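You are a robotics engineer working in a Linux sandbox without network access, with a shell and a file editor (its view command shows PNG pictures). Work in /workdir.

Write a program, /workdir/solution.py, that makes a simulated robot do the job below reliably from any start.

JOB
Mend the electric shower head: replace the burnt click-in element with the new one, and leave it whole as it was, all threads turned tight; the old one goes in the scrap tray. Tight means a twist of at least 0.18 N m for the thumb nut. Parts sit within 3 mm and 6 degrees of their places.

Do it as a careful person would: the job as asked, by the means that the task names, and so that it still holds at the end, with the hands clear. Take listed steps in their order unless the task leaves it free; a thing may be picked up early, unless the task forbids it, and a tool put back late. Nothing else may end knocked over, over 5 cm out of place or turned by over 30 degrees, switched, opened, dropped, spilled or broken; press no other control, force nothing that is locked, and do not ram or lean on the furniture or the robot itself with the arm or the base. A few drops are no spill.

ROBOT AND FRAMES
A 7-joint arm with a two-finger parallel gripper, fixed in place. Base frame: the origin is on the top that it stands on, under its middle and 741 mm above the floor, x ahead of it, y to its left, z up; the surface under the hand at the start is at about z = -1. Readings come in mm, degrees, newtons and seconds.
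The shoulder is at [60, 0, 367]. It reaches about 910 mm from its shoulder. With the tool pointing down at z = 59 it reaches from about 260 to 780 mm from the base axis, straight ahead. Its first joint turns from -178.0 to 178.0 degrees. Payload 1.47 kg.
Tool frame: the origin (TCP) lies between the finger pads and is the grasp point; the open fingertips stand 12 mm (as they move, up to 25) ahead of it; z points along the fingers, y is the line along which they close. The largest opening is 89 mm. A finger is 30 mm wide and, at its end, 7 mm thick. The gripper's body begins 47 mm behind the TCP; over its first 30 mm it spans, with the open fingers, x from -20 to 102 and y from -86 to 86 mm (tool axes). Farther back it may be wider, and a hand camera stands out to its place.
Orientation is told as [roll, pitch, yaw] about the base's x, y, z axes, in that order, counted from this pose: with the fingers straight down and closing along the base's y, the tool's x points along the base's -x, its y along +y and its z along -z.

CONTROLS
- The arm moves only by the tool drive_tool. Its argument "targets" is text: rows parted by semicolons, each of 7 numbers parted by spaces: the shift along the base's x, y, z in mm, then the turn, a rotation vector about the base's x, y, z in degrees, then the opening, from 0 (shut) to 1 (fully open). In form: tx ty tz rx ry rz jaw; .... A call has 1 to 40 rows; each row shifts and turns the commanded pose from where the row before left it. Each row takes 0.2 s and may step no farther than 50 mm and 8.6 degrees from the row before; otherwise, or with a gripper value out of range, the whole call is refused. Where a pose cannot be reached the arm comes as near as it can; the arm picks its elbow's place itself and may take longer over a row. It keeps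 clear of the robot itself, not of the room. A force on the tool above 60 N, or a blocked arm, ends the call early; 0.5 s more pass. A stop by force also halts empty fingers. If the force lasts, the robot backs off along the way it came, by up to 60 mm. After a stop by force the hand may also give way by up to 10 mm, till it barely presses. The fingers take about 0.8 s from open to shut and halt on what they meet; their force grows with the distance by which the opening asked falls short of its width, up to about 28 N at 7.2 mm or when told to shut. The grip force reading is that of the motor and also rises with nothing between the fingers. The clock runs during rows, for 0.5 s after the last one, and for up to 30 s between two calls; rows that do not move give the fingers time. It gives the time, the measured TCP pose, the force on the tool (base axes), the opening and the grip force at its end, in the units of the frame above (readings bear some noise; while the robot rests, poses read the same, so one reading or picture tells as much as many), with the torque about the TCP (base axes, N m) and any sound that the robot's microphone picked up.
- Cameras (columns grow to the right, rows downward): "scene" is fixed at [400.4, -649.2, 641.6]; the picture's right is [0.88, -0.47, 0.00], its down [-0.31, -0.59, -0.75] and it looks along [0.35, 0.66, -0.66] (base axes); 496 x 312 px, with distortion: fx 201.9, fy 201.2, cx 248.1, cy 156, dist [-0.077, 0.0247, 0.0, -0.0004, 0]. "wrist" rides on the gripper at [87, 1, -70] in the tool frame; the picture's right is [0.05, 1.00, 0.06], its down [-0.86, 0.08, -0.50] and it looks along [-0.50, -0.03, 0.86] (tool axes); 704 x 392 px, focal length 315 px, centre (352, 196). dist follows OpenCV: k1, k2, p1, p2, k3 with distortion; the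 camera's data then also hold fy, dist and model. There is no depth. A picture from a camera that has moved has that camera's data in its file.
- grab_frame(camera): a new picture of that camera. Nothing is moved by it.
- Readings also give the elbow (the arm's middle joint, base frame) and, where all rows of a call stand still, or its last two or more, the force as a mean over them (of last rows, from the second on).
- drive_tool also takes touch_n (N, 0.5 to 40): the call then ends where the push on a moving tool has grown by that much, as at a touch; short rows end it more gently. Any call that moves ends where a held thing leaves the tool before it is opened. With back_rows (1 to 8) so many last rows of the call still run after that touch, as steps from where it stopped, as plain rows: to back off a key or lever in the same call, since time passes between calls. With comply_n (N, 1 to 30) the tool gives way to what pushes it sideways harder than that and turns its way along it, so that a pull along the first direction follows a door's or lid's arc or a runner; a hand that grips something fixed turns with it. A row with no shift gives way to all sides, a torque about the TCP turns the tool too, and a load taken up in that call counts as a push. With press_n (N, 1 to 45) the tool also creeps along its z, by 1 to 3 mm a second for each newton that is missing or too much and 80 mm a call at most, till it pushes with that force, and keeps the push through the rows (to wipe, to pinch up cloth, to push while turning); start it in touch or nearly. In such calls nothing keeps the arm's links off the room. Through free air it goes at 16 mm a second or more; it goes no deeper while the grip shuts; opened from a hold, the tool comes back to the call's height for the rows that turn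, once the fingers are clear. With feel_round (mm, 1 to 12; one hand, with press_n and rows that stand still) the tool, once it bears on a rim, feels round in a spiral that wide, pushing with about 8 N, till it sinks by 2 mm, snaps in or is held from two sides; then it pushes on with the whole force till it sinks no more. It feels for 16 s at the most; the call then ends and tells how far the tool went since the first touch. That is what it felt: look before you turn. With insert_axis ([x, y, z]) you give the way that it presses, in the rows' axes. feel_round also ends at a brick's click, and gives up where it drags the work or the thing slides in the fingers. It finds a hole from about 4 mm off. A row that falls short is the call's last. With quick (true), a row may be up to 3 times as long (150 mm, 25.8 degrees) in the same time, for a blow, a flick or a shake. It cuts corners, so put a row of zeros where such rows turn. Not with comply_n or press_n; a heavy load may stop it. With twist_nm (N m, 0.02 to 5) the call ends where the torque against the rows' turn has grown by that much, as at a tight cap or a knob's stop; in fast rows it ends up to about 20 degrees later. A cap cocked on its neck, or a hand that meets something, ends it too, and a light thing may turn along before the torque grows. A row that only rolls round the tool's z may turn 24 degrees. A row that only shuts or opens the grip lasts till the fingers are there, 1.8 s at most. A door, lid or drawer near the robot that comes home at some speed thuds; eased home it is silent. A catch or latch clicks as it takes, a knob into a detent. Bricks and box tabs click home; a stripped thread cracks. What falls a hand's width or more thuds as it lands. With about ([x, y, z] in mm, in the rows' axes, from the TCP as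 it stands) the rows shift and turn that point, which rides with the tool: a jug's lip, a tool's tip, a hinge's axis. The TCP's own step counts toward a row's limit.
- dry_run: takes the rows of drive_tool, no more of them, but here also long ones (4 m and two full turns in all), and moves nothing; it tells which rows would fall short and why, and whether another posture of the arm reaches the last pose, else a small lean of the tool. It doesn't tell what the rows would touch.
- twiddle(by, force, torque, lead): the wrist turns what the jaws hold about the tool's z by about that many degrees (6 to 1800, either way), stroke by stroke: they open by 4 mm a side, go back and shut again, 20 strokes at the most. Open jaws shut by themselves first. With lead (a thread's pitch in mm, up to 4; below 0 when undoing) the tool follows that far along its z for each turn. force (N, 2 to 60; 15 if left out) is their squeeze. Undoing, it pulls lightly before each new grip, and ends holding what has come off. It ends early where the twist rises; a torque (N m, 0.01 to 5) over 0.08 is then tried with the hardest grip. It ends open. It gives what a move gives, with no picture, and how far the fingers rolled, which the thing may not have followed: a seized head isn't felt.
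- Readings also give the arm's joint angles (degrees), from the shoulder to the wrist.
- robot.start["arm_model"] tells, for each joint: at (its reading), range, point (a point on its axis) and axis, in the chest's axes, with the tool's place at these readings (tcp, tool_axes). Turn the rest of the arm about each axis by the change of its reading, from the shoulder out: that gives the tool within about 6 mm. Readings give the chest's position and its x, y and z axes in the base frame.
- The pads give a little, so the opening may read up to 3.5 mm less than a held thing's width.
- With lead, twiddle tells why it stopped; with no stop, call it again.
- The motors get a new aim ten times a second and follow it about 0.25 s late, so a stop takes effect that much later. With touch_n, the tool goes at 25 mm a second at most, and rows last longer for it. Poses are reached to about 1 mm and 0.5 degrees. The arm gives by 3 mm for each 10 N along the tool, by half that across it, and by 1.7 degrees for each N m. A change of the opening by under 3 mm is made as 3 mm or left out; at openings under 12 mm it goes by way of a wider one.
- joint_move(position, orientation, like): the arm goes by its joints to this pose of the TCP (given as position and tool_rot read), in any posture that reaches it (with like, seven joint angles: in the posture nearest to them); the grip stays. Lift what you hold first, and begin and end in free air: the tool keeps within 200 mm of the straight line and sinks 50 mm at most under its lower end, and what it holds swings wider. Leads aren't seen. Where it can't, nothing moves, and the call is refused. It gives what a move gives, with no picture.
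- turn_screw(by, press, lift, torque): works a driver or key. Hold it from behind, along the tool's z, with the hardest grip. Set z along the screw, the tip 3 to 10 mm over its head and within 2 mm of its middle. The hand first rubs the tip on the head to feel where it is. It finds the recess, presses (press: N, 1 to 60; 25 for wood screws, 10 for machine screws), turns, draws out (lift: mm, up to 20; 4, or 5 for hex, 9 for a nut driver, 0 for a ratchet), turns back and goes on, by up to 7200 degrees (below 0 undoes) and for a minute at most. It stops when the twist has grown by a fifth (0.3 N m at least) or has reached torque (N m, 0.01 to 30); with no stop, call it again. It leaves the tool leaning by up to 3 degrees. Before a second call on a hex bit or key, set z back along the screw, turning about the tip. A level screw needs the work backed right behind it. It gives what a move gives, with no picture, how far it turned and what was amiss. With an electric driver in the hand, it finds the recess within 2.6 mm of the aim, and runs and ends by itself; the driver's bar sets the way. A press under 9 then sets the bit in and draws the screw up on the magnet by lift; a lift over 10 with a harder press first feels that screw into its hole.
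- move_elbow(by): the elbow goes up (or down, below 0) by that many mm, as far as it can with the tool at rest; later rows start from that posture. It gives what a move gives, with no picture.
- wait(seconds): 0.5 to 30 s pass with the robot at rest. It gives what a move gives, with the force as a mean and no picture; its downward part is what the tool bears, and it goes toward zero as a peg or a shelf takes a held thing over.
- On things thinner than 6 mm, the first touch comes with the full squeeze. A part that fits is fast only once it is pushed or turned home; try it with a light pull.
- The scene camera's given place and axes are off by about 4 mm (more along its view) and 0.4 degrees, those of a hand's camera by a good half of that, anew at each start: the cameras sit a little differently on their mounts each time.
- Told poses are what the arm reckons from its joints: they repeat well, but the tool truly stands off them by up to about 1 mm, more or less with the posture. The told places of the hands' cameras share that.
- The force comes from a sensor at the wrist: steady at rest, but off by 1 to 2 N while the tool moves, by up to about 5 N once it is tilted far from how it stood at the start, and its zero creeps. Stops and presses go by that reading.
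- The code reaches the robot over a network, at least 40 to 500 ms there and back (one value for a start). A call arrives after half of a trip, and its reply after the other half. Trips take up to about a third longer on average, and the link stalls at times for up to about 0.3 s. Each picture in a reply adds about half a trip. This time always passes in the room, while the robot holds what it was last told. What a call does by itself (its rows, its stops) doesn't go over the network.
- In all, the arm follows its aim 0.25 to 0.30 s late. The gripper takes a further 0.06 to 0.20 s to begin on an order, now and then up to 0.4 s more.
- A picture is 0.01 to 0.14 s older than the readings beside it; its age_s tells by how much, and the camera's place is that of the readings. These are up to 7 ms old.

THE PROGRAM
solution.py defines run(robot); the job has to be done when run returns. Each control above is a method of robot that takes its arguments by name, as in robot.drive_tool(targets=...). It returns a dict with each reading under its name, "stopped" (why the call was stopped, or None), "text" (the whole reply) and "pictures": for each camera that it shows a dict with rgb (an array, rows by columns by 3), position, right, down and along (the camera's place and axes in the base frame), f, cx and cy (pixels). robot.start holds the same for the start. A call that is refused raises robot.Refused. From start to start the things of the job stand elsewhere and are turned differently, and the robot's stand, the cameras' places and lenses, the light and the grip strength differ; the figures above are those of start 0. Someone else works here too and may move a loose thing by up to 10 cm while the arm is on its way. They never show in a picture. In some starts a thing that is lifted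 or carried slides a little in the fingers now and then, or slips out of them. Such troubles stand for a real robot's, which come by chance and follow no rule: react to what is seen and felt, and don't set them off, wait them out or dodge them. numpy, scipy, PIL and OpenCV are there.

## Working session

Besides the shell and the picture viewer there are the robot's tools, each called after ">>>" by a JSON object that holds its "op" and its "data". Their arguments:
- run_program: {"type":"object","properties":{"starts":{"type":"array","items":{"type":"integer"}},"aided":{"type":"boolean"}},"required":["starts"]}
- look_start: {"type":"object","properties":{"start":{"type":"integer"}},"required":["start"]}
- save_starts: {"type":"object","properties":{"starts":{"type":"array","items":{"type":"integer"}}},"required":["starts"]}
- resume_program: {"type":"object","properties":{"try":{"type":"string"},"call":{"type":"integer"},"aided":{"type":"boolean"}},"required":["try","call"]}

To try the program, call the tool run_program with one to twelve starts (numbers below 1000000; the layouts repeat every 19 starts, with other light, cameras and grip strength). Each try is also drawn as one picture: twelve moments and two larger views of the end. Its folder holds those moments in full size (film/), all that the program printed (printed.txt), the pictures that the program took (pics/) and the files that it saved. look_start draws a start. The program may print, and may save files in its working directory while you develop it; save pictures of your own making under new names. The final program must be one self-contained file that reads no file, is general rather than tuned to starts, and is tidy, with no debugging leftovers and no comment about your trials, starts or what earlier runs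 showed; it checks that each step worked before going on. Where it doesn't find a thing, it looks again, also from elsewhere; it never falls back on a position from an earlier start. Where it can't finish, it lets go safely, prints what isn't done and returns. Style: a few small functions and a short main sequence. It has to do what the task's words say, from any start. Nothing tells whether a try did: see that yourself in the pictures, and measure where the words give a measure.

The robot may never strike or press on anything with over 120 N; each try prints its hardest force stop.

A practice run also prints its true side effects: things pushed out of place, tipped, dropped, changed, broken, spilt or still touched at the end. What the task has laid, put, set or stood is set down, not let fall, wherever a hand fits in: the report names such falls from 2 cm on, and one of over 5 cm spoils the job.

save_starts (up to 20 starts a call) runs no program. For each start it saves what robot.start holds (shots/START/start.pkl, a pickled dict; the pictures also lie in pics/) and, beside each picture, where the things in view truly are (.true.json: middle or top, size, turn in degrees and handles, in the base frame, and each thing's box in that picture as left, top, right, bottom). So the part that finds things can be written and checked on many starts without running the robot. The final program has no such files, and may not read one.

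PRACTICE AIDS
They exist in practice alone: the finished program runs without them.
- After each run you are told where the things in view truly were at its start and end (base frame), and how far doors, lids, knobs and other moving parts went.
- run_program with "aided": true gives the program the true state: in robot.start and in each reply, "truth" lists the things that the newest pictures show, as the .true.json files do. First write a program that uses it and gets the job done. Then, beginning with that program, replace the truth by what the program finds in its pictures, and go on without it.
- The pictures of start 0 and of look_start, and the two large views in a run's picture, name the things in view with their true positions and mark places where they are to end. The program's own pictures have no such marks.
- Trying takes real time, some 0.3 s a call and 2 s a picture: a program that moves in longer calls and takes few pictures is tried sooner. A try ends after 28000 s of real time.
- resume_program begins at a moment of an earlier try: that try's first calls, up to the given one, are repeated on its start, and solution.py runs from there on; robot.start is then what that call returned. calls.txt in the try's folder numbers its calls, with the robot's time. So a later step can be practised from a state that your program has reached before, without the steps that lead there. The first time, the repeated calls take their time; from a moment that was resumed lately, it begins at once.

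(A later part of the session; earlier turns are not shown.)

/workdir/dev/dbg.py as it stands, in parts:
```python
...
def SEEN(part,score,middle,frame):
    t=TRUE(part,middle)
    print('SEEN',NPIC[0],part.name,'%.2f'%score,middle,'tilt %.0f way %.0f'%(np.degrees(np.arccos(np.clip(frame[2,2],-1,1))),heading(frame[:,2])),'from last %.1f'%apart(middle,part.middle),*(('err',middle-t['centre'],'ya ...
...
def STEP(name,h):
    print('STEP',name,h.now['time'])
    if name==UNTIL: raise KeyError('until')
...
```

>>> {"op": "run_program", "data": {"starts": [0,1,3,4,5,6,9,12,14,15], "aided": true}}

```text
start 0: the program ran to its end; ended at 533 s after 251 calls; force stops 0; side effects: none; picture: runs/049_start0/film.png
truly, at the start (base frame, mm): spray plate middle [458.0, 193.0, 113.0], turned 14.0 degrees; new element middle [572.0, -3.0, 12.0], turned -66.0 degrees; thumb nut middle [475.0, 124.0, 108.0], turned 142.0 degrees; thumb nut middle [518.0, 274.0, 108.0], turned 14.0 degrees; thumb nut middle [367.0, 237.0, 108.0], turned -135.0 degrees; scrap tray top [270.0, 131.0, 3.0], turned 17.0 degrees; leaflet middle [485.0, 507.0, 129.0], turned 20.0 degrees; scrap tray middle [270.0, 131.0, 14.0], turned 17.0 degrees
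truly, at the end (base frame, mm): heating chamber middle [452.0, 211.0, 68.0], turned 13.0 degrees; strainer disc middle [451.0, 211.0, 98.0], turned 14.0 degrees; spray plate middle [425.0, -50.0, 19.0], turned -15.0 degrees; new element middle [582.0, 59.0, 25.0], turned -151.0 degrees; thumb nut middle [622.0, 150.0, 10.0], turned 25.0 degrees; thumb nut middle [616.0, 220.0, 10.0], turned 106.0 degrees; thumb nut middle [249.0, 285.0, 10.0], turned 156.0 degrees; scrap tray top [270.0, 131.0, 3.0], turned 17.0 degrees; scrap tray middle [270.0, 131.0, 14.0], turned 17.0 degrees

start 1: the program ran to its end; ended at 774 s after 353 calls; force stops 0; side effects: sh spacer was dropped, not set down; picture: runs/049_start1/film.png
truly, at the start (base frame, mm): spray plate middle [457.0, 274.0, 109.0], turned 14.0 degrees; new element middle [586.0, 232.0, 5.0], turned 19.0 degrees; thumb nut middle [476.0, 202.0, 106.0], turned 97.0 degrees; thumb nut middle [520.0, 359.0, 107.0], turned 83.0 degrees; thumb nut middle [362.0, 319.0, 104.0], turned 14.0 degrees; scrap tray top [290.0, 219.0, -5.0], turned 95.0 degrees; leaflet middle [297.0, 505.0, 119.0], turned 15.0 degrees; scrap tray middle [290.0, 219.0, 5.0], turned 95.0 degrees
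truly, at the end (base frame, mm): coil spacer middle [468.0, 256.0, 38.0], turned 0.0 degrees; heating chamber middle [389.0, -64.0, 28.0], turned -28.0 degrees; strainer disc middle [291.0, 77.0, -2.0], turned 30.0 degrees; flow restrictor middle [654.0, 189.0, 1.0], turned 17.0 degrees; spray plate middle [567.0, 70.0, 13.0], turned -30.0 degrees; new element middle [398.0, 103.0, 18.0], turned -105.0 degrees; thumb nut middle [434.0, -1.0, 2.0], turned -64.0 degrees; thumb nut middle [652.0, 260.0, 2.0], turned 82.0 degrees; thumb nut middle [359.0, 12.0, 2.0], turned -26.0 degrees; burnt click-in element middle [452.0, 293.0, 53.0], turned 14.0 degrees; scrap tray top [290.0, 219.0, -5.0], turned 95.0 degrees; leaflet middle [297.0, 505.0, 119.0], turned 15.0 degrees; scrap tray middle [290.0, 219.0, 5.0], turned 95.0 degrees

start 3: the program ran to its end; ended at 499 s after 233 calls; force stops 0; side effects: none; picture: runs/049_start3/film.png
truly, at the start (base frame, mm): spray plate middle [199.0, -395.0, 111.0], turned -87.0 degrees; new element middle [181.0, -527.0, 5.0], turned 147.0 degrees; thumb nut middle [124.0, -399.0, 105.0], turned -87.0 degrees; thumb nut middle [272.0, -473.0, 105.0], turned -87.0 degrees; thumb nut middle [262.0, -308.0, 107.0], turned -65.0 degrees; scrap tray top [206.0, -120.0, -5.0], turned -79.0 degrees; leaflet middle [493.0, -436.0, 131.0], turned -99.0 degrees; scrap tray middle [206.0, -120.0, 5.0], turned -79.0 degrees
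truly, at the end (base frame, mm): heating chamber middle [220.0, -394.0, 63.0], turned -87.0 degrees; strainer disc middle [220.0, -394.0, 95.0], turned -87.0 degrees; flow restrictor middle [219.0, -394.0, 101.0], turned -91.0 degrees; spray plate middle [83.0, -606.0, 13.0], turned -105.0 degrees; new element middle [13.0, -456.0, 18.0], turned -105.0 degrees; thumb nut middle [7.0, -355.0, 2.0], turned -120.0 degrees; thumb nut middle [53.0, -294.0, 2.0], turned -134.0 degrees; thumb nut middle [339.0, -207.0, 2.0], turned 158.0 degrees; leaflet middle [493.0, -436.0, 131.0], turned -99.0 degrees; scrap tray middle [206.0, -120.0, 5.0], turned -79.0 degrees

start 4: the program ran to its end; ended at 1723 s after 816 calls; force stops 0; side effects: none; picture: runs/049_start4/film.png
truly, at the start (base frame, mm): spray plate middle [452.0, -238.0, 121.0], turned 170.0 degrees; new element middle [247.0, -161.0, 13.0], turned 120.0 degrees; thumb nut middle [466.0, -162.0, 117.0], turned 180.0 degrees; thumb nut middle [357.0, -292.0, 117.0], turned -178.0 degrees; thumb nut middle [523.0, -322.0, 116.0], turned 170.0 degrees; scrap tray top [680.0, -212.0, 3.0], turned -164.0 degrees; leaflet middle [429.0, -561.0, 136.0], turned 176.0 degrees
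truly, at the end (base frame, mm): coil spacer middle [473.0, -294.0, 48.0], turned -95.0 degrees; strainer disc middle [152.0, -379.0, 6.0], turned 124.0 degrees; flow restrictor middle [257.0, -367.0, 9.0], turned -1.0 degrees; spray plate middle [396.0, 4.0, 21.0], turned -165.0 degrees; thumb nut middle [288.0, -189.0, 10.0], turned 117.0 degrees; thumb nut middle [652.0, -32.0, 10.0], turned 74.0 degrees; burnt click-in element middle [449.0, -259.0, 62.0], turned 170.0 degrees; scrap tray top [680.0, -212.0, 3.0], turned -164.0 degrees; leaflet middle [429.0, -561.0, 136.0], turned 176.0 degrees; scrap tray middle [680.0, -212.0, 14.0], turned -164.0 degrees

start 5: the program ran to its end; ended at 826 s after 322 calls; force stops 0; side effects: sh spacer was dropped, not set down; picture: runs/049_start5/film.png
truly, at the start (base frame, mm): spray plate middle [518.0, -40.0, 104.0], turned -11.0 degrees; new element middle [660.0, -51.0, 4.0], turned 66.0 degrees; thumb nut middle [504.0, -109.0, 100.0], turned -17.0 degrees; thumb nut middle [606.0, 8.0, 99.0], turned -11.0 degrees; thumb nut middle [454.0, 37.0, 100.0], turned -127.0 degrees; scrap tray top [308.0, 33.0, -5.0], turned 27.0 degrees; leaflet middle [531.0, 269.0, 115.0], turned -7.0 degrees
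truly, at the end (base frame, mm): coil spacer middle [485.0, -29.0, 34.0], turned 122.0 degrees; heating chamber middle [709.0, -99.0, 26.0], turned -15.0 degrees; strainer disc middle [228.0, -280.0, -3.0], turned -90.0 degrees; flow restrictor middle [551.0, -343.0, 0.0], turned -138.0 degrees; spray plate middle [424.0, -254.0, 11.0], turned -45.0 degrees; new element middle [604.0, -221.0, 16.0], turned 180.0 degrees; thumb nut middle [353.0, -101.0, 2.0], turned -52.0 degrees; thumb nut middle [643.0, -137.0, 2.0], turned -153.0 degrees; thumb nut middle [284.0, -200.0, 2.0], turned -176.0 degrees; burnt click-in element middle [521.0, -21.0, 51.0], turned -11.0 degrees; scrap tray top [308.0, 33.0, -5.0], turned 27.0 degrees; scrap tray middle [308.0, 33.0, 6.0], turned 27.0 degrees; leaflet middle [531.0, 269.0, 115.0], turned -7.0 degrees

start 6: the program ran to its end; ended at 525 s after 248 calls; force stops 0; side effects: sh restrictor was dropped, not set down; picture: runs/049_start6/film.png
truly, at the start (base frame, mm): spray plate middle [469.0, -106.0, 114.0], turned -30.0 degrees; new element middle [621.0, -231.0, 10.0], turned -15.0 degrees; thumb nut middle [432.0, -170.0, 110.0], turned 30.0 degrees; thumb nut middle [574.0, -88.0, 110.0], turned -48.0 degrees; thumb nut middle [432.0, -7.0, 109.0], turned -30.0 degrees; scrap tray top [352.0, 72.0, 0.0], turned -130.0 degrees
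truly, at the end (base frame, mm): heating chamber middle [480.0, -87.0, 68.0], turned -29.0 degrees; strainer disc middle [481.0, -87.0, 99.0], turned -30.0 degrees; spray plate middle [404.0, -328.0, 18.0], turned -75.0 degrees; new element middle [588.0, -280.0, 23.0], turned 179.0 degrees; thumb nut middle [311.0, -198.0, 7.0], turned 136.0 degrees; thumb nut middle [597.0, -181.0, 7.0], turned 40.0 degrees; thumb nut middle [306.0, -128.0, 7.0], turned -87.0 degrees; scrap tray top [352.0, 72.0, 0.0], turned -130.0 degrees

start 9: the program ran to its end; ended at 982 s after 396 calls; force stops 0; side effects: none; picture: runs/049_start9/film.png
truly, at the start (base frame, mm): spray plate middle [523.0, 69.0, 110.0], turned -12.0 degrees; new element middle [706.0, 186.0, 11.0], turned 133.0 degrees; thumb nut middle [509.0, 1.0, 106.0], turned 26.0 degrees; thumb nut middle [610.0, 116.0, 106.0], turned -63.0 degrees; thumb nut middle [460.0, 146.0, 105.0], turned -12.0 degrees; scrap tray top [345.0, 117.0, 2.0], turned -2.0 degrees; scrap tray middle [345.0, 117.0, 13.0], turned -2.0 degrees
truly, at the end (base frame, mm): coil spacer middle [565.0, 83.0, 49.0], turned -43.0 degrees; heating chamber middle [533.0, 116.0, 94.0], turned 44.0 degrees; strainer disc middle [296.0, 257.0, 4.0], turned -22.0 degrees; flow restrictor middle [339.0, -78.0, 7.0], turned 32.0 degrees; spray plate middle [437.0, -145.0, 18.0], turned -45.0 degrees; new element middle [618.0, -114.0, 23.0], turned 151.0 degrees; thumb nut middle [657.0, -20.0, 8.0], turned -113.0 degrees; thumb nut middle [598.0, -212.0, 8.0], turned 142.0 degrees; thumb nut middle [355.0, 0.0, 8.0], turned -58.0 degrees; burnt click-in element middle [527.0, 88.0, 57.0], turned -12.0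 degrees; scrap tray top [345.0, 117.0, 2.0], turned -2.0 degrees; leaflet middle [570.0, 385.0, 139.0], turned -9.0 degrees; scrap tray middle [345.0, 117.0, 13.0], turned -2.0 degrees

start 12: the program ran to its end; ended at 702 s after 302 calls; force stops 0; side effects: sh strainer was dropped, not set down; picture: runs/049_start12/film.png
truly, at the start (base frame, mm): spray plate middle [402.0, 224.0, 104.0], turned 5.0 degrees; new element middle [357.0, 94.0, 4.0], turned -169.0 degrees; thumb nut middle [408.0, 153.0, 100.0], turned -168.0 degrees; thumb nut middle [474.0, 294.0, 99.0], turned 5.0 degrees; thumb nut middle [319.0, 280.0, 100.0], turned 131.0 degrees; scrap tray top [199.0, 218.0, -5.0], turned -176.0 degrees; leaflet middle [370.0, 584.0, 122.0], turned 4.0 degrees; scrap tray middle [199.0, 218.0, 5.0], turned -176.0 degrees
truly, at the end (base frame, mm): coil spacer middle [373.0, 218.0, 33.0], turned 23.0 degrees; heating chamber middle [385.0, 267.0, 87.0], turned 123.0 degrees; strainer disc middle [417.0, 229.0, 62.0], turned 22.0 degrees; flow restrictor middle [338.0, 37.0, 0.0], turned -5.0 degrees; spray plate middle [448.0, 4.0, 11.0], turned -45.0 degrees; new element middle [560.0, 173.0, 16.0], turned -103.0 degrees; thumb nut middle [340.0, -94.0, 1.0], turned 42.0 degrees; thumb nut middle [616.0, 91.0, 1.0], turned -164.0 degrees; thumb nut middle [211.0, 348.0, 1.0], turned -85.0 degrees; burnt click-in element middle [400.0, 243.0, 50.0], turned 5.0 degrees; scrap tray top [199.0, 218.0, -5.0], turned -176.0 degrees; scrap tray middle [199.0, 218.0, 5.0], turned -176.0 degrees; leaflet middle [370.0, 584.0, 122.0], turned 4.0 degrees

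start 14: the program ran to its end; ended at 502 s after 240 calls; force stops 0; side effects: none; picture: runs/049_start14/film.png
truly, at the start (base frame, mm): spray plate middle [458.0, 122.0, 120.0], turned -4.0 degrees; new element middle [390.0, 34.0, 14.0], turned -146.0 degrees; thumb nut middle [453.0, 46.0, 117.0], turned -112.0 degrees; thumb nut middle [546.0, 186.0, 116.0], turned 105.0 degrees; thumb nut middle [378.0, 197.0, 115.0], turned -4.0 degrees; scrap tray top [300.0, 189.0, 3.0], turned 104.0 degrees; leaflet middle [427.0, 413.0, 139.0], turned 2.0 degrees; scrap tray middle [300.0, 189.0, 14.0], turned 104.0 degrees
truly, at the end (base frame, mm): heating chamber middle [458.0, 144.0, 72.0], turned -3.0 degrees; strainer disc middle [457.0, 145.0, 104.0], turned -2.0 degrees; flow restrictor middle [433.0, 111.0, 45.0], turned 109.0 degrees; spray plate middle [345.0, -99.0, 21.0], turned -30.0 degrees; new element middle [537.0, -52.0, 27.0], turned -136.0 degrees; thumb nut middle [602.0, 34.0, 10.0], turned 134.0 degrees; thumb nut middle [647.0, 91.0, 10.0], turned -12.0 degrees; thumb nut middle [512.0, -151.0, 10.0], turned -43.0 degrees; scrap tray top [300.0, 189.0, 3.0], turned 104.0 degrees; scrap tray middle [300.0, 189.0, 14.0], turned 104.0 degrees; leaflet middle [427.0, 413.0, 139.0], turned 2.0 degrees

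start 15: the program ran to its end; ended at 635 s after 281 calls; force stops 0; side effects: none; picture: runs/049_start15/film.png
truly, at the start (base frame, mm): spray plate middle [507.0, 92.0, 112.0], turned 4.0 degrees; new element middle [701.0, 287.0, 6.0], turned 51.0 degrees; thumb nut middle [512.0, 16.0, 107.0], turned 4.0 degrees; thumb nut middle [585.0, 168.0, 107.0], turned 4.0 degrees; thumb nut middle [418.0, 155.0, 108.0], turned 79.0 degrees; scrap tray top [338.0, 56.0, -4.0], turned 160.0 degrees; leaflet middle [405.0, 414.0, 124.0], turned 6.0 degrees; scrap tray middle [338.0, 56.0, 6.0], turned 160.0 degrees
truly, at the end (base frame, mm): heating chamber middle [505.0, 113.0, 64.0], turned 4.0 degrees; strainer disc middle [505.0, 113.0, 96.0], turned 4.0 degrees; flow restrictor middle [357.0, 24.0, 6.0], turned -95.0 degrees; spray plate middle [602.0, -128.0, 13.0], turned -28.0 degrees; new element middle [419.0, -74.0, 19.0], turned 30.0 degrees; thumb nut middle [446.0, -171.0, 3.0], turned 78.0 degrees; thumb nut middle [661.0, 54.0, 3.0], turned 90.0 degrees; thumb nut middle [299.0, 197.0, 3.0], turned 106.0 degrees; scrap tray top [338.0, 56.0, -4.0], turned 160.0 degrees
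```

```bash
cd /workdir; cat > tmp/drops.sh <<'EOF'
for f in runs/$1_start*/log.txt; do echo "= ${f:14:3}"; awk '/^STEP/{n=0} /EMULATED/{n=1; c=0} n&&/EMULATED|^SEEN|grip cost|Trying|set down|Error/&&!/emulated/{ if(c++<'${2:-7}'){sub(/\[[^]]*\] tilt/,"t"); sub(/from last [0-9.]*/,""); sub(/yaw [-0-9.]*/,""); sub(/Trying again: the/,"!"); sub(/EMULATED SLIP/,"\n>"); gsub(/ +/," "); gsub(/(SEEN [0-9]+|grip cost|set down) [a-z ]+/,substr($0,1,1)=="S"?"S"$2" ":substr($0,1,1)" "); printf "%s | ",$0}} /^Stopped/{print substr($0,1,60)}' $f; done | grep -v '^$'
EOF
bash tmp/drops.sh 049 6 | cut -c1-420
```

```text
= 0/l
> restrictor r 23 | S27 0.71 t 108 way -151 err [ 7.86 5.65 16.9 ] tilt 168 | S28 0.28 t 90 way -29 err [ 88.3 -162.65 -30.64] tilt 168 | g  | Stopped: the restrictor could not be brought to its place. N
= 1/l
> restrictor r 60 | S30 0.95 t 33 way -20 err [-0.69 -1.17 -1.95] tilt 38 | g 2.5 | s -0.9 | S33 0.98 t 0 way 0 err [-0.66 0.4 -0.14] tilt 0 | g 0.65 | 
> chamber r 14 | S39 0.94 t 0 way 47 err [-0.55 -1.03 -7.11] tilt 0 | g 2.18 | s -1.52 | S42 0.94 t 0 way 0 err [-0.61 0.53 0.31] tilt 0 | g 0.42 | 
> spacer r 41 | S47 0.99 t 33 way 160 err [-1.69 0.33 5.17] tilt 18 | g  | Stopped: the spacer could not be brought to its place. Not d
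= 12/
> restrictor r 14 | S40 1.00 t 174 way 180 err [0.23 0.48 9.32] tilt 0 | g 4.61 | ! part slipped out of the fingers | S43 0.97 t 0 way 0 err [-0.54 1.14 -0.44] tilt 0 | g 0.58 | 
> strainer r 42 | S48 0.96 t 66 way -60 err [-0.77 -0.02 2.18] tilt 67 | g  | Stopped: the strainer could not be brought to its place. Not
= 14/
> restrictor r 45 | S30 0.50 t 105 way 69 err [-11.2 -3.91 -44.76] tilt 38 | S31 0.00 t 0 way 0  | Stopped: the restrictor was not found. Not done: open the he
= 15/
> restrictor r 27 | S34 0.02 t 49 way -172 err [-11.73 49.87 130.44] tilt 38 | S35 0.08 t 90 way -24 err [ 80.63 -71.06 2.28] tilt 38 | Stopped: the restrictor was not found. Not done: open the he
= 3/l
> restrictor r 24 | S30 1.00 t 177 way 40 err [ 0.52 0.26 10.92] tilt 0 | g 4.6 | Stopped: there is no way to put the restrictor down. Not don
= 4/l
> restrictor r 14 | S30 1.00 t 177 way -130 err [ 0.06 0.4 11.12] tilt 0 | g 4.38 | s 16.47 | S33 0.70 t 42 way 102 err [-12.34 -2.23 -28.09] tilt 90 | S36 0.80 t 90 way -78 err [ 3.16 -15.98 -21.91] tilt 90 | 
> spacer r 14 | S235 0.99 t 33 way 105 err [-0.92 0.88 2.92] tilt 153 | g  | Stopped: the spacer could not be brought to its place. Not d
= 5/l
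> restrictor r 58 | S31 1.00 t 172 way 115 err [-0.76 -0.17 10.2 ] tilt 5 | g 5.58 | s 11.16 | S34 0.97 t 0 way 0 err [ 0.91 2.06 -0.68] tilt 0 | g 0.29 | 
> spacer r 55 | S41 0.99 t 24 way -167 err [-0.76 0.33 1.88] tilt 166 | g  | Stopped: the spacer could not be brought to its place. Not d
= 6/l
> restrictor r 40 | S30 0.45 t 105 way 46  | S31 0.00 t 90 way 62 err [-111.64 120.78 -28.6 ] tilt 11 | S33 0.35 t 90 way 13  | S35 0.32 t 90 way 36  | S40 0.37 t 90 way 36  | Stopped: the restrictor was not found. Not done: open the he
= 9/l
> restrictor r 53 | S30 0.99 t 171 way 40 err [-0.24 -0.09 11.62] tilt 5 | g 4.78 | s -0.08 | S34 0.97 t 42 way -46 err [ 0.27 1.44 -0.13] tilt 38 | g 1.6 | 
> strainer r 14 | S43 0.97 t 0 way 0 err [0.26 0.41 3.65] tilt 0 | g 1.9 | s 2.41 | S46 0.96 t 0 way 0 err [0.55 0.7 0.53] tilt 0 | g 0.61 | 
> chamber r 55 | S51 0.97 t 111 way -6 err [0.27 0.08 1.65] tilt 109 | g 4.8 | ! chamber was not gripped | S54 0.97 t 114 way -10 err [0.29 0.07 1.65] tilt 113 | g 6.5 | Stopped: there is no way to put the chamber down. Not done: 
```

```bash
cd /workdir; grep -A9 "set down restrictor" runs/049_start4/log.txt | sed 's/ j [-0-9 ]*/ /' | cut -c1-130 | head -12; grep "^SEEN" runs/049_start4/log.txt | sed -n '14,200p' | awk '{print $2,$3,$4}' | tr '\n' ';' | cut -c1-900; echo; grep "Trying" runs/049_start4/log.txt | uniq -c; tail -22 runs/049_start9/log.txt | sed 's/ j [-0-9 ]*/ /' | cut -c1-130
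```

```text
set down restrictor 16.47
  m t 535.1 n 1  p 563.1 19.2 42.6 d 0.2 0.0 -0.1 tw -52 ln 60 F 0.0 -0.9 -0.4 Tz 0.09 w 48.8 
  m t 536.4 n 3  p 562.2 19.2 87.7 d -0.7 0.0 0.0 tw -52 ln 60 F -0.6 -1.0 -0.5 Tz 0.14 w 48.8 
SHOT 31 parked restrictor true-thought [  0.09 -14.02  -0.6 ] yaw -140.0 tilt 90
  m t 538.0 n 1  p 562.5 18.9 117.4 d -0.4 -0.3 -0.3 tw -52 ln 60 F 0.0 -0.6 -0.3 Tz 0.05 w 48.8 
  m t 541.2 n 0 JUMP=0.8/0 p 557.3 3.6 118.3 d -0.3 -0.2 0.5 tw -25 ln 33 F -0.1 -0.6 -0.7 Tz 0.04 w 48.8 
  m t 543.5 n 0 JUMP=0.8/0 p 552.0 -11.5 118.4 d -0.0 -0.2 0.6 tw 2 ln 10 F -0.1 -0.9 -0.3 Tz 0.01 w 48.8 
  m t 545.0 n 1  p 552.0 -10.7 89.8 d -0.0 0.5 -0.2 tw 2 ln 10 F 0.2 -0.4 -0.9 Tz 0.01 w 88.8 
rough 0.92 [565.66 -11.98  16.09]
  m t 547.7 n 1  p 551.3 -11.2 109.3 d -0.7 -0.1 -0.6 tw 2 ln 10 F 0.0 -0.3 -1.0 Tz 0.01 w 88.8 
--
set down restrictor 21.92
53 restrictor 0.79;57 restrictor 0.26;60 restrictor 0.75;63 restrictor 0.80;66 restrictor 0.80;70 restrictor 0.47;75 restrictor 0.80;80 restrictor 0.77;84 restrictor 0.81;87 restrictor 0.79;90 restrictor 0.80;93 restrictor 0.80;97 restrictor 0.46;102 restrictor 0.80;107 restrictor 0.79;111 restrictor 0.28;114 restrictor 0.75;117 restrictor 0.80;120 restrictor 0.80;124 restrictor 0.45;129 restrictor 0.80;134 restrictor 0.79;140 restrictor 0.95;141 restrictor 0.82;143 restrictor 0.97;144 restrictor 0.98;147 restrictor 0.77;150 restrictor 0.69;153 restrictor 0.75;157 restrictor 0.76;160 restrictor 0.60;165 restrictor 0.75;170 restrictor 0.75;174 restrictor 0.28;176 restrictor 0.69;179 restrictor 0.69;182 restrictor 0.78;186 restrictor 0.75;189 restrictor 0.59;194 restrictor 0.75;198 restrictor 0.76;203 restrictor 0.88;207 restrictor 0.99;208 restrictor 0.98;212 restrictor 0.98;213 restricto

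      1 Trying again: emulated slip
      3 Trying again: the restrictor has moved
      1 Trying again: there was no room to grip the restrictor
      1 Trying again: the restrictor was not gripped
      1 Trying again: the restrictor has moved
      1 Trying again: the part slipped out of the fingers
      1 Trying again: emulated slip
  m t 912.3 n 1  p 539.8 124.2 158.7 d 0.5 0.0 0.6 tw -18 ln 9 F 0.4 0.0 0.1 Tz 0.0 w 71.8 
  m t 915.1 n 0 JUMP=0.8/2 p 532.7 102.1 204.5 d -0.1 -0.6 0.1 tw -112 ln 8 F 0.2 -0.3 0.4 Tz 0.0 w 71.8 
  m t 916.5 n 1  p 532.8 102.2 204.4 d -0.0 -0.7 0.1 tw -111 ln 8 F 0.3 -0.2 0.5 Tz -0.01 w 88.8 
  m t 920.3 n 0 JUMP=0.7/7 p 512.2 88.3 203.9 d 0.3 -0.3 -0.4 tw -0 ln 8 F 0.7 -0.3 0.3 Tz 0.02 w 88.8 
  m t 924.1 n 0 JUMP=0.4/1 p 532.0 73.7 204.1 d -0.2 -0.0 -0.2 tw 112 ln 8 F 0.6 0.3 -0.1 Tz 0.03 w 88.8 
SEEN 54 chamber 0.97 [533.29 116.07  95.65] tilt 114 way -10 from last 1.4 err [0.29 0.07 1.65] yaw 42.0 tilt 113
grip cost chamber 6.5
  m t 957.0 n 0 JUMP=0.6/3 p 533.9 122.9 176.5 d 0.1 0.5 0.0 tw 20 ln 16 F 0.6 0.1 0.2 Tz 0.04 w 88.8 
  m t 958.2 n 2  p 534.2 122.3 136.2 d 0.5 -0.0 -0.2 tw 20 ln 16 F 1.0 0.1 0.3 Tz 0.06 w 88.8 
  m t 960.8 n 9 touch=4 p 533.5 122.2 91.5 d -0.2 -0.1 0.1 tw 20 ln 16 F 0.8 0.1 0.4 Tz 0.05 w 88.8 
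  m t 962.8 n 1  p 533.8 122.2 91.6 d 0.1 -0.1 0.2 tw 20 ln 16 F 0.9 0.1 0.6 Tz 0.05 w 77.3 
  m t 964.5 n 5  p 533.4 122.3 136.5 d -0.3 -0.0 0.1 tw 20 ln 16 F 1.5 0.4 0.2 Tz 0.06 w 77.3 
drop cost chamber inf
Stopped: there is no way to put the chamber down. Not done: open the head, scrap the burnt element, fit the new element, close the
  m t 966.6 n 1  p 533.7 122.3 138.6 d -0.1 -0.1 -0.5 tw 20 ln 16 F 1.0 0.5 0.4 Tz 0.04 w 77.3 
  m t 967.6 n 1  p 533.9 122.2 142.0 d 0.1 -0.2 0.3 tw 20 ln 16 F 1.0 0.3 -0.2 Tz 0.05 w 77.3 
  m t 968.6 n 1  p 533.5 122.4 144.2 d -0.3 -0.1 0.0 tw 20 ln 16 F 0.9 0.0 0.2 Tz 0.05 w 77.3 
  m t 972.2 n 14 touch=20 p 534.2 122.1 200.1 d 0.4 -0.4 0.3 tw 20 ln 16 F 1.2 -0.1 0.0 Tz 0.06 w 77.3 
drop cost chamber inf
  m t 978.7 n 40 touch=2 p 533.5 122.3 91.3 d -0.3 -0.2 0.0 tw 20 ln 16 F 1.6 0.0 0.8 Tz 0.06 w 77.3 TOUCH 23 
  m t 979.9 n 1  p 533.4 122.3 91.2 d -0.4 -0.2 -0.1 tw 20 ln 16 F 1.4 0.2 0.4 Tz 0.06 w 88.8 
  m t 982.0 n 6  p 533.6 122.2 300.5 d -0.2 -0.3 0.5 tw 20 ln 16 F 0.7 0.2 0.5 Tz 0.05 w 88.8 
```

```bash
cd /workdir; ls; wc -l dev/*.py; ls runs | tail -20
```

```text
__pycache__
bak
dev
pics
runs
shots
solution.py
start0
tmp
  106 dev/bench.py
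   39 dev/dbg.py
   34 dev/e1.py
   10 dev/e2.py
   17 dev/e3.py
   85 dev/e4.py
   21 dev/e5.py
   19 dev/e6.py
   24 dev/e7.py
   13 dev/e8.py
   24 dev/final.py
  281 dev/hand.py
  135 dev/head.py
  376 dev/job.py
   62 dev/lib0.py
  233 dev/parts.py
  273 dev/plan.py
   17 dev/slip.py
   21 dev/slip2.py
   89 dev/view.py
 1879 total
045_start126
045_start127
045_start128
045_start129
045_start130
045_start131
045_start132
046_start114
047_start114
048_start120
049_start0
049_start1
049_start12
049_start14
049_start15
049_start3
049_start4
049_start5
049_start6
049_start9
```

```bash
cd /workdir; cat dev/job.py
```

```text
# ---------------------------------------------------------------- picking up and putting down

def square_grip(part, middle, twist=0.0):
    """The grip from straight above on a standing part."""
    return Grip(middle + part.grip_height * UP, downward(easy_yaw(middle) + twist), part.width, 1.2 * part.width + 12, UP)


def close_on(hand, part, grip):
    """Comes in the last bit and grips; backs off if the fingers don't find the part as expected."""
    hand.line(grip.place, 5, touch_n=4)
    if np.linalg.norm(hand.place - grip.place) < 3.5:
        hand.grip(0)
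        if min(part.width, grip.width) - 4 < hand.width < grip.width + 3.2:
            return hand.take(part)
        hand.grip(grip.opening)
    hand.line(grip.place + 45 * grip.way)
    raise Missed(f"the {part.name} was not gripped")


def pick_up(hand, bench, part, grip):
    travel(hand, bench, grip.place + 45 * grip.way, grip.axes, grip.opening)
    if not part.nest:
        view = bench.hide_others(hand.view("hover " + part.name), part)
        score, middle, _ = match(bench, part, [view], part.middle, [part.frame], 8, 1.0)[0]
        SEEN(part, score, middle, part.frame)
        if score < 0.4 or apart(middle, part.middle) > 5:
            raise Missed(f"the {part.name} has moved")
    elif part.tilt:
        axis, across = part.frame[:, 2], unit(np.cross(part.frame[:, 2], grip.axes[:, 2]))
        part.frame = np.column_stack([np.cross(across, axis), across, axis])
    close_on(hand, part, grip)
    bench.parts.remove(part)
    hand.line(grip.place + 45 * grip.way, 10)


def shove(hand, bench, part):
    """Pushes a hemmed-in part into the open."""
    start, end, axes = best_shove(bench, part)
    travel(hand, bench, start - 45 * axes[:, 2], axes, 0)
    hand.grip(0)
    if not hand.line(start, 5, touch_n=4):
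        hand.line(end, 4, touch_n=5)
        hand.line(start)
    hand.line(start - 45 * axes[:, 2])
    part.note(at(end, part.middle[2]), part.frame)


def set_down(hand, bench, part, rests, levels=(0.0,)):
    """Lowers the part onto the easiest of the rests till it bears, which is at one of `levels` above it, and lets go."""
    (place, axes), last = best_drop(hand, bench, rests), np.inf
    travel(hand, bench, place + (max(levels) + 16) * UP, axes)
    while hand.line(at(hand.aim, place[2] - 8), 1.5, touch_n=1.5):
        height = hand.place[2] - place[2]
        part.below = min(levels, key=lambda z: abs(height - z))
        if abs(height - part.below) < 2 or last - height < 1.2:
            break
        last = height
    LOG("set down", part.name, hand.place[2] - place[2])
    hand.release()
    bench.parts.add(part)
    hand.rise(45)
    SHOT(hand, "parked", part)


def park(hand, bench, part):
    set_down(hand, bench, part, rests_for(bench, part), (0.0, part.below))


def move(hand, bench, part, put=None):
    """Takes the part from wherever it is, regrips till it hangs upright in a square grip, and has `put` place it.

    Without `put` it is left standing, ready for that grip. A part that is missed or lost is looked for and taken anew.
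    """
    failed, doubt = [], False
    for _ in range(16):
        try:
            if hand.held:
                park(hand, bench, part)
            if part not in bench.parts:
                (unscrew if part.name == "thumb nut" else lift_out)(hand, bench, part)
                return put(hand, bench, part)
            locate(hand, bench, part, doubt)
            if part.stuck and not part.below:
                fallen, part.stuck = part.stuck, None
                fallen.note(part.middle, part.frame)
                bench.parts.add(fallen)
                move(hand, bench, fallen, put)
                continue
            grip = best_grip(bench, part, failed)
            if grip is None and part.nest:
                break
            if grip is None or (len(failed) > 2 and not part.nest):
                failed.clear()
                shove(hand, bench, part)
                raise Missed(f"there was no room to grip the {part.name}")
            square = not part.tilt and not part.nest and grip.axes[2, 2] < -0.999
            if square and not put:
                return
            failed.append(grip)
            pick_up(hand, bench, part, grip)
            failed.clear()
            if square:
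                return put(hand, bench, part)
        except Missed as miss:
            print(f"Trying again: {miss}")
            doubt, fell_over_seat = True, "dark" in part.colours and 0 < apart(part.middle, part.seat) < 25
            if not hand.held and not fell_over_seat:
                bench.parts.add(part)
    raise Trouble(f"the {part.name} could not be brought to its place")


# ---------------------------------------------------------------- the nuts

def stroke(hand, sense, **options):
    """Turns the nut by two thirds of a turn, following its thread; a sense of 1 undoes it."""
    return hand.drive([hand.still(0)] + [[0, 0, sense / 15, 0, 0, 24 * sense, 0]] * 10, **options)


def wind_back(hand, place, twist):
    """Lets go of the nut and turns the open hand to this twist."""
    opening = hand.width + 11
    hand.drive([[0, 0, hand.place[2] - hand.aim[2], 0, 0, 0, hand.opening], hand.still(opening)])
    hand.settle()
    count = int(abs(twist - hand.twist) / 23.9) + 1
    centring = [*place - hand.aim, *swing(hand.aim_axes[:, 2], -UP), opening]
    hand.drive([centring] + [[0, 0, 0, 0, 0, (twist - hand.twist) / count, opening]] * count + [hand.still()] * 2)
    hand.settle()


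def lifts_off(hand):
    """Whether the held part follows a light pull."""
    free = hand.place[2] + 6
    for _ in range(8):
        hand.bear(-8)
        if hand.place[2] > free or hand.force[2] < hand.idle[2] - 4:
            break
    return hand.place[2] > free


def grip_in_seat(hand, bench, part, twist=0.0, above=0.0):
    """Grips the part where it sits in the head, higher up if the fingers meet it early; returns the place of that grip."""
    grip = square_grip(part, part.seat + above * UP, twist)
    travel(hand, bench, grip.place + 28 * UP, grip.axes, grip.opening)
    raised = (hand.place[2] + 2.5 - grip.place[2]) * UP if hand.line(grip.place, 5, touch_n=4) else 0
    part.note(part.seat + raised, bench.head.axes)
    close_on(hand, part, grip._replace(place=grip.place + raised))
    return grip.place + raised


def unscrew(hand, bench, nut):
    place = grip_in_seat(hand, bench, nut, -120, 1)
    for count in range(1, 18):
        stroke(hand, 1)
        if count > 3 and lifts_off(hand):
            return
        wind_back(hand, place + min(count * 2 / 3, 6) * UP, -120)
    raise Trouble("a thumb nut does not come off")


def screw_on(hand, bench, nut):
    """Starts the nut on its stud and runs it down till it is snug."""
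    axes, turns = downward(easy_yaw(nut.seat) + 120), 0
    home = nut.seat - axes @ hand.hold[0]
    lower_into(hand, bench, nut, home + 7.5 * UP, axes, 4, slack=0)
    for count in range(1, 20):
        stopped = stroke(hand, -1, twist_nm=0.12, **({"press_n": 3} if count < 3 else {}))
        turns += (120 - hand.twist) / 360
        if count == 1 and lifts_off(hand):
            raise Missed("the thumb nut did not take its thread")
        if stopped and turns > 3 and hand.twist > 50:
            LOG("turns", turns)
            hand.release()
            hand.rise(45)
            return SHOT(hand, "snug", nut)
        wind_back(hand, home + max(6 - turns, 0) * UP, 120)
    raise Trouble("a thumb nut does not run down")


def tighten(hand, bench, nut):
    """Turns till the wrist feels well over the twist asked for, as far as the pads can give that."""
    for _ in range(4):
        with suppress(Missed):
            grip_in_seat(hand, bench, nut, 50, -1)
            felt = 0
            while felt < TIGHT + 0.14 and hand.twist > -50:
                hand.drive([[0, 0, 0, 0, 0, -4, 0]])
                felt = max(felt, hand.torque[2])
            LOG("felt", felt, hand.twist)
            hand.release()
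            hand.rise(45)
            if felt > TIGHT + 0.03:
                return SHOT(hand, "tight", nut)
    raise Trouble("a thumb nut does not come tight")


# ---------------------------------------------------------------- the parts inside

def ease_off(hand, z):
    """Rocks the held part just over its seat, so that what clings loosely under it slides back into place."""
    hand.line(at(hand.aim, z), 4, touch_n=30)
    for _ in range(6):
        hand.drive([[*3.5 * side * hand.aim_axes[:, 1], 0, 0, 0, 0] for side in (1, 1, -1, -1, -1, -1, 1, 1) * 5])


def lift_out(hand, bench, part):
    """Pulls the part out of its seat, no harder than it takes."""
    place = grip_in_seat(hand, bench, part)
    for force in range(10, 48, 4):
        hand.bear(-force)
        if hand.place[2] > place[2] + 5:
            if part.below:
                ease_off(hand, place[2] + part.depth + 2.5)
            if hand.line(at(hand.aim, place[2] + part.depth + part.below + 12), 4, touch_n=30):
                break
            return
    raise Trouble(f"the {part.name} does not come out")


def open_head(hand, bench, nuts):
    """Takes the nuts and the parts over the element off and parks them; returns them in that order."""
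    plate, restrictor, strainer, chamber, spacer = stack = [Part(name, bench.head) for name in list(KINDS)[1:6]]
    # The chamber may stick to the strainer. The height at which the strainer comes to rest tells whether it did.
    strainer.below = strainer.seat[2] - strainer.half - chamber.seat[2] + chamber.half
    for part in nuts + stack:
        if part is not chamber or not strainer.below:
            STEP("out " + part.name, hand)
            move(hand, bench, part, park)
    if strainer.below:
        strainer.stuck = chamber
    return [part for part in nuts + stack if part in bench.parts]


def lower_into(hand, bench, part, place, axes, depth, slack=3.2):
    """Brings the held part to bear at `place`, giving way sideways for the last `depth` mm and feeling round if it sits up."""
    travel(hand, bench, place + (depth + 18) * UP, axes)
    SHOT(hand, "over", part)
    hand.line(place + (depth + 3) * UP, 3, touch_n=4)
    hand.line(place - 8 * UP, 2, touch_n=4, comply_n=1.5)
    if hand.place[2] > place[2] + slack:
        hand.drive([hand.still()] * 2, press_n=8, feel_round=4)
    LOG("seated", part.name, hand.place[2] - place[2])
    if not (-2 if part.below else -6.5) < hand.place[2] - place[2] < 3.2:
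        hand.line(at(hand.aim, place[2] + depth + 18), 5)
        raise Missed(f"the {part.name} does not sit right")


def put_back(hand, bench, part):
    """Seats the part, turned as it was unless the wrist needs it a third of a turn further."""
    poses = [hand.pose_for(part.seat, turn(angle * UP) @ bench.head.axes) for angle in (0, 120, 240)]
    place, axes = min(poses, key=lambda pose: max(strain(*pose), 0.9))
    lower_into(hand, bench, part, place, downward(heading(-axes[:, 0])), max(part.depth, part.below))
    for force in (6, 6, 0):
        hand.bear(force)
    hand.release()
    hand.rise(45)
    SHOT(hand, "seated", part)


def click_in(hand, bench, element):
    """Turns the new element on its socket till the plug drops into the slot, and presses it home."""
    def entered():
        return hand.place[2] < home[2] + 3.5 or "snap" in hand.heard

    axes = downward(easy_yaw(element.seat) - 105)
    home = element.seat - axes @ hand.hold[0]
    travel(hand, bench, home + 25 * UP, axes)
    SHOT(hand, "over", element)
    hand.heard = ""
    hand.line(home, 1.5, touch_n=2)
    for _ in range(18):
        if entered() or hand.twist > 110:
            break
        centring = [[*at(home - hand.place, 0), 0, 0, 0, 0], hand.still(), hand.still()]
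        if hand.drive(centring + [[0, 0, 0, 0, 0, 1.5, 0]] * 14, press_n=5, twist_nm=0.05) and not entered():
            hand.drive([[0, 0, 0, 0, 0, -1, 0]] * 3 + [hand.still()] * 4, press_n=5)
    for force in (*range(8, 49, 4), 50, 50, 50, 50):
        if entered() and "snap" not in hand.heard:
            hand.bear(force)
    hand.bear(0)
    hand.bear(0)
    if "snap" not in hand.heard and (not entered() or lifts_off(hand)):
        hand.rise(25, 5)
        raise Missed("the new element did not click in")
    hand.release()
    hand.rise(45)
    SHOT(hand, "seated", element)


def scrap(hand, bench, tray):
    """Pulls the burnt element out of its socket, stands it in the tray, and sees that it is there."""
    def stand_in_tray(hand, bench, part):
        locate(hand, bench, tray)
        floor = at(tray.middle, bench.top + 3)
        set_down(hand, bench, part, [(np.hypot(x, y) / 15, part.at_rest(floor + tray.frame @ [x, y, 0], 0, yaw))
                                     for x, y, yaw in product((0, -24, 24), (0, -16, 16), range(0, 360, 15))])

    element = Part("burnt element", bench.head)
    for _ in range(3):
        with suppress(NotFound):
            move(hand, bench, element, stand_in_tray)
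        bench.parts.remove(element)
        view = locate(hand, bench, tray)
        area = np.nansum(bench.likeness(view.colours(tray.middle + plane(np.zeros(3), 42, 1.0) @ tray.frame.T), "dark"))
        LOG("in tray", area)
        bench.parts.add(element)
        if area > 200:
            return
    raise Trouble("the burnt element is not in the tray")


# ---------------------------------------------------------------- the job

def size_up(hand):
    """Finds the head, feels its height, and maps the bench with the tray and the new element on it."""
    head = find_head(hand)
    hand.go(head.centre + 45 * UP, downward(easy_yaw(head.centre)), 0)
    hand.grip(0)
    if not hand.rise(-28, 1, touch_n=2) or abs(hand.place[2] - tip_length(0) - head.centre[2]) > 4:
        raise Trouble("the shower head is not where it was seen")
    head.centre[2] = hand.place[2] - tip_length(0)
    hand.rise(180, 40)
    bench = Bench(head)
    KEEP(head, hand)
    views, tray, new = bench.survey(hand), Part("scrap tray", head), Part("new element", head)
    for part in tray, new:
        fits = [sight(bench, part, [bench.hide_others(view, part)], view.points(view.centre, bench.top), 300) for view in views]
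        part.note(*max(fits, key=lambda fit: fit[0])[1:])
        bench.parts.add(part)
        locate(hand, bench, part, doubt=True)
    return bench, tray, new


def withdraw(hand, bench):
    """Puts down what is still held, and takes the hand clear."""
    with suppress(Trouble, hand.robot.Refused):
        if hand.held and lifts_off(hand):
            hand.rise(hand.held.depth + hand.held.below, 4, touch_n=20)
            park(hand, bench, hand.held)
    with suppress(Trouble, hand.robot.Refused):
        if hand.held:
            hand.line(at(hand.aim, bench.top), 3, touch_n=2)
            hand.release()
        hand.line(at(hand.aim, max(hand.aim[2], 300)), 40)


@safely
def run(robot):
    hand, bench = Hand(robot), None
    todo = ["open the head", "scrap the burnt element", "fit the new element", "close the head", "tighten the thumb nuts"]
    try:
        bench, tray, new = size_up(hand)
        nuts = thumb_nuts(bench.head)
        STEP("stand", hand)
        move(hand, bench, new)
        parked = open_head(hand, bench, nuts)
        todo.pop(0)
        STEP("scrap", hand)
        scrap(hand, bench, tray)
        todo.pop(0)
        STEP("click", hand)
        move(hand, bench, new, click_in)
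        todo.pop(0)
        for part in reversed(parked):
            STEP("back " + part.name, hand)
            move(hand, bench, part, screw_on if part in nuts else put_back)
        todo.pop(0)
        for nut in nuts:
            STEP("tighten", hand)
            tighten(hand, bench, nut)
        STEP("DONE", hand)
        print("The shower head is mended.")
    except (Trouble, robot.Refused) as trouble:
        print(f"Stopped: {trouble}. Not done: {', '.join(todo)}.")
    withdraw(hand, bench)
```

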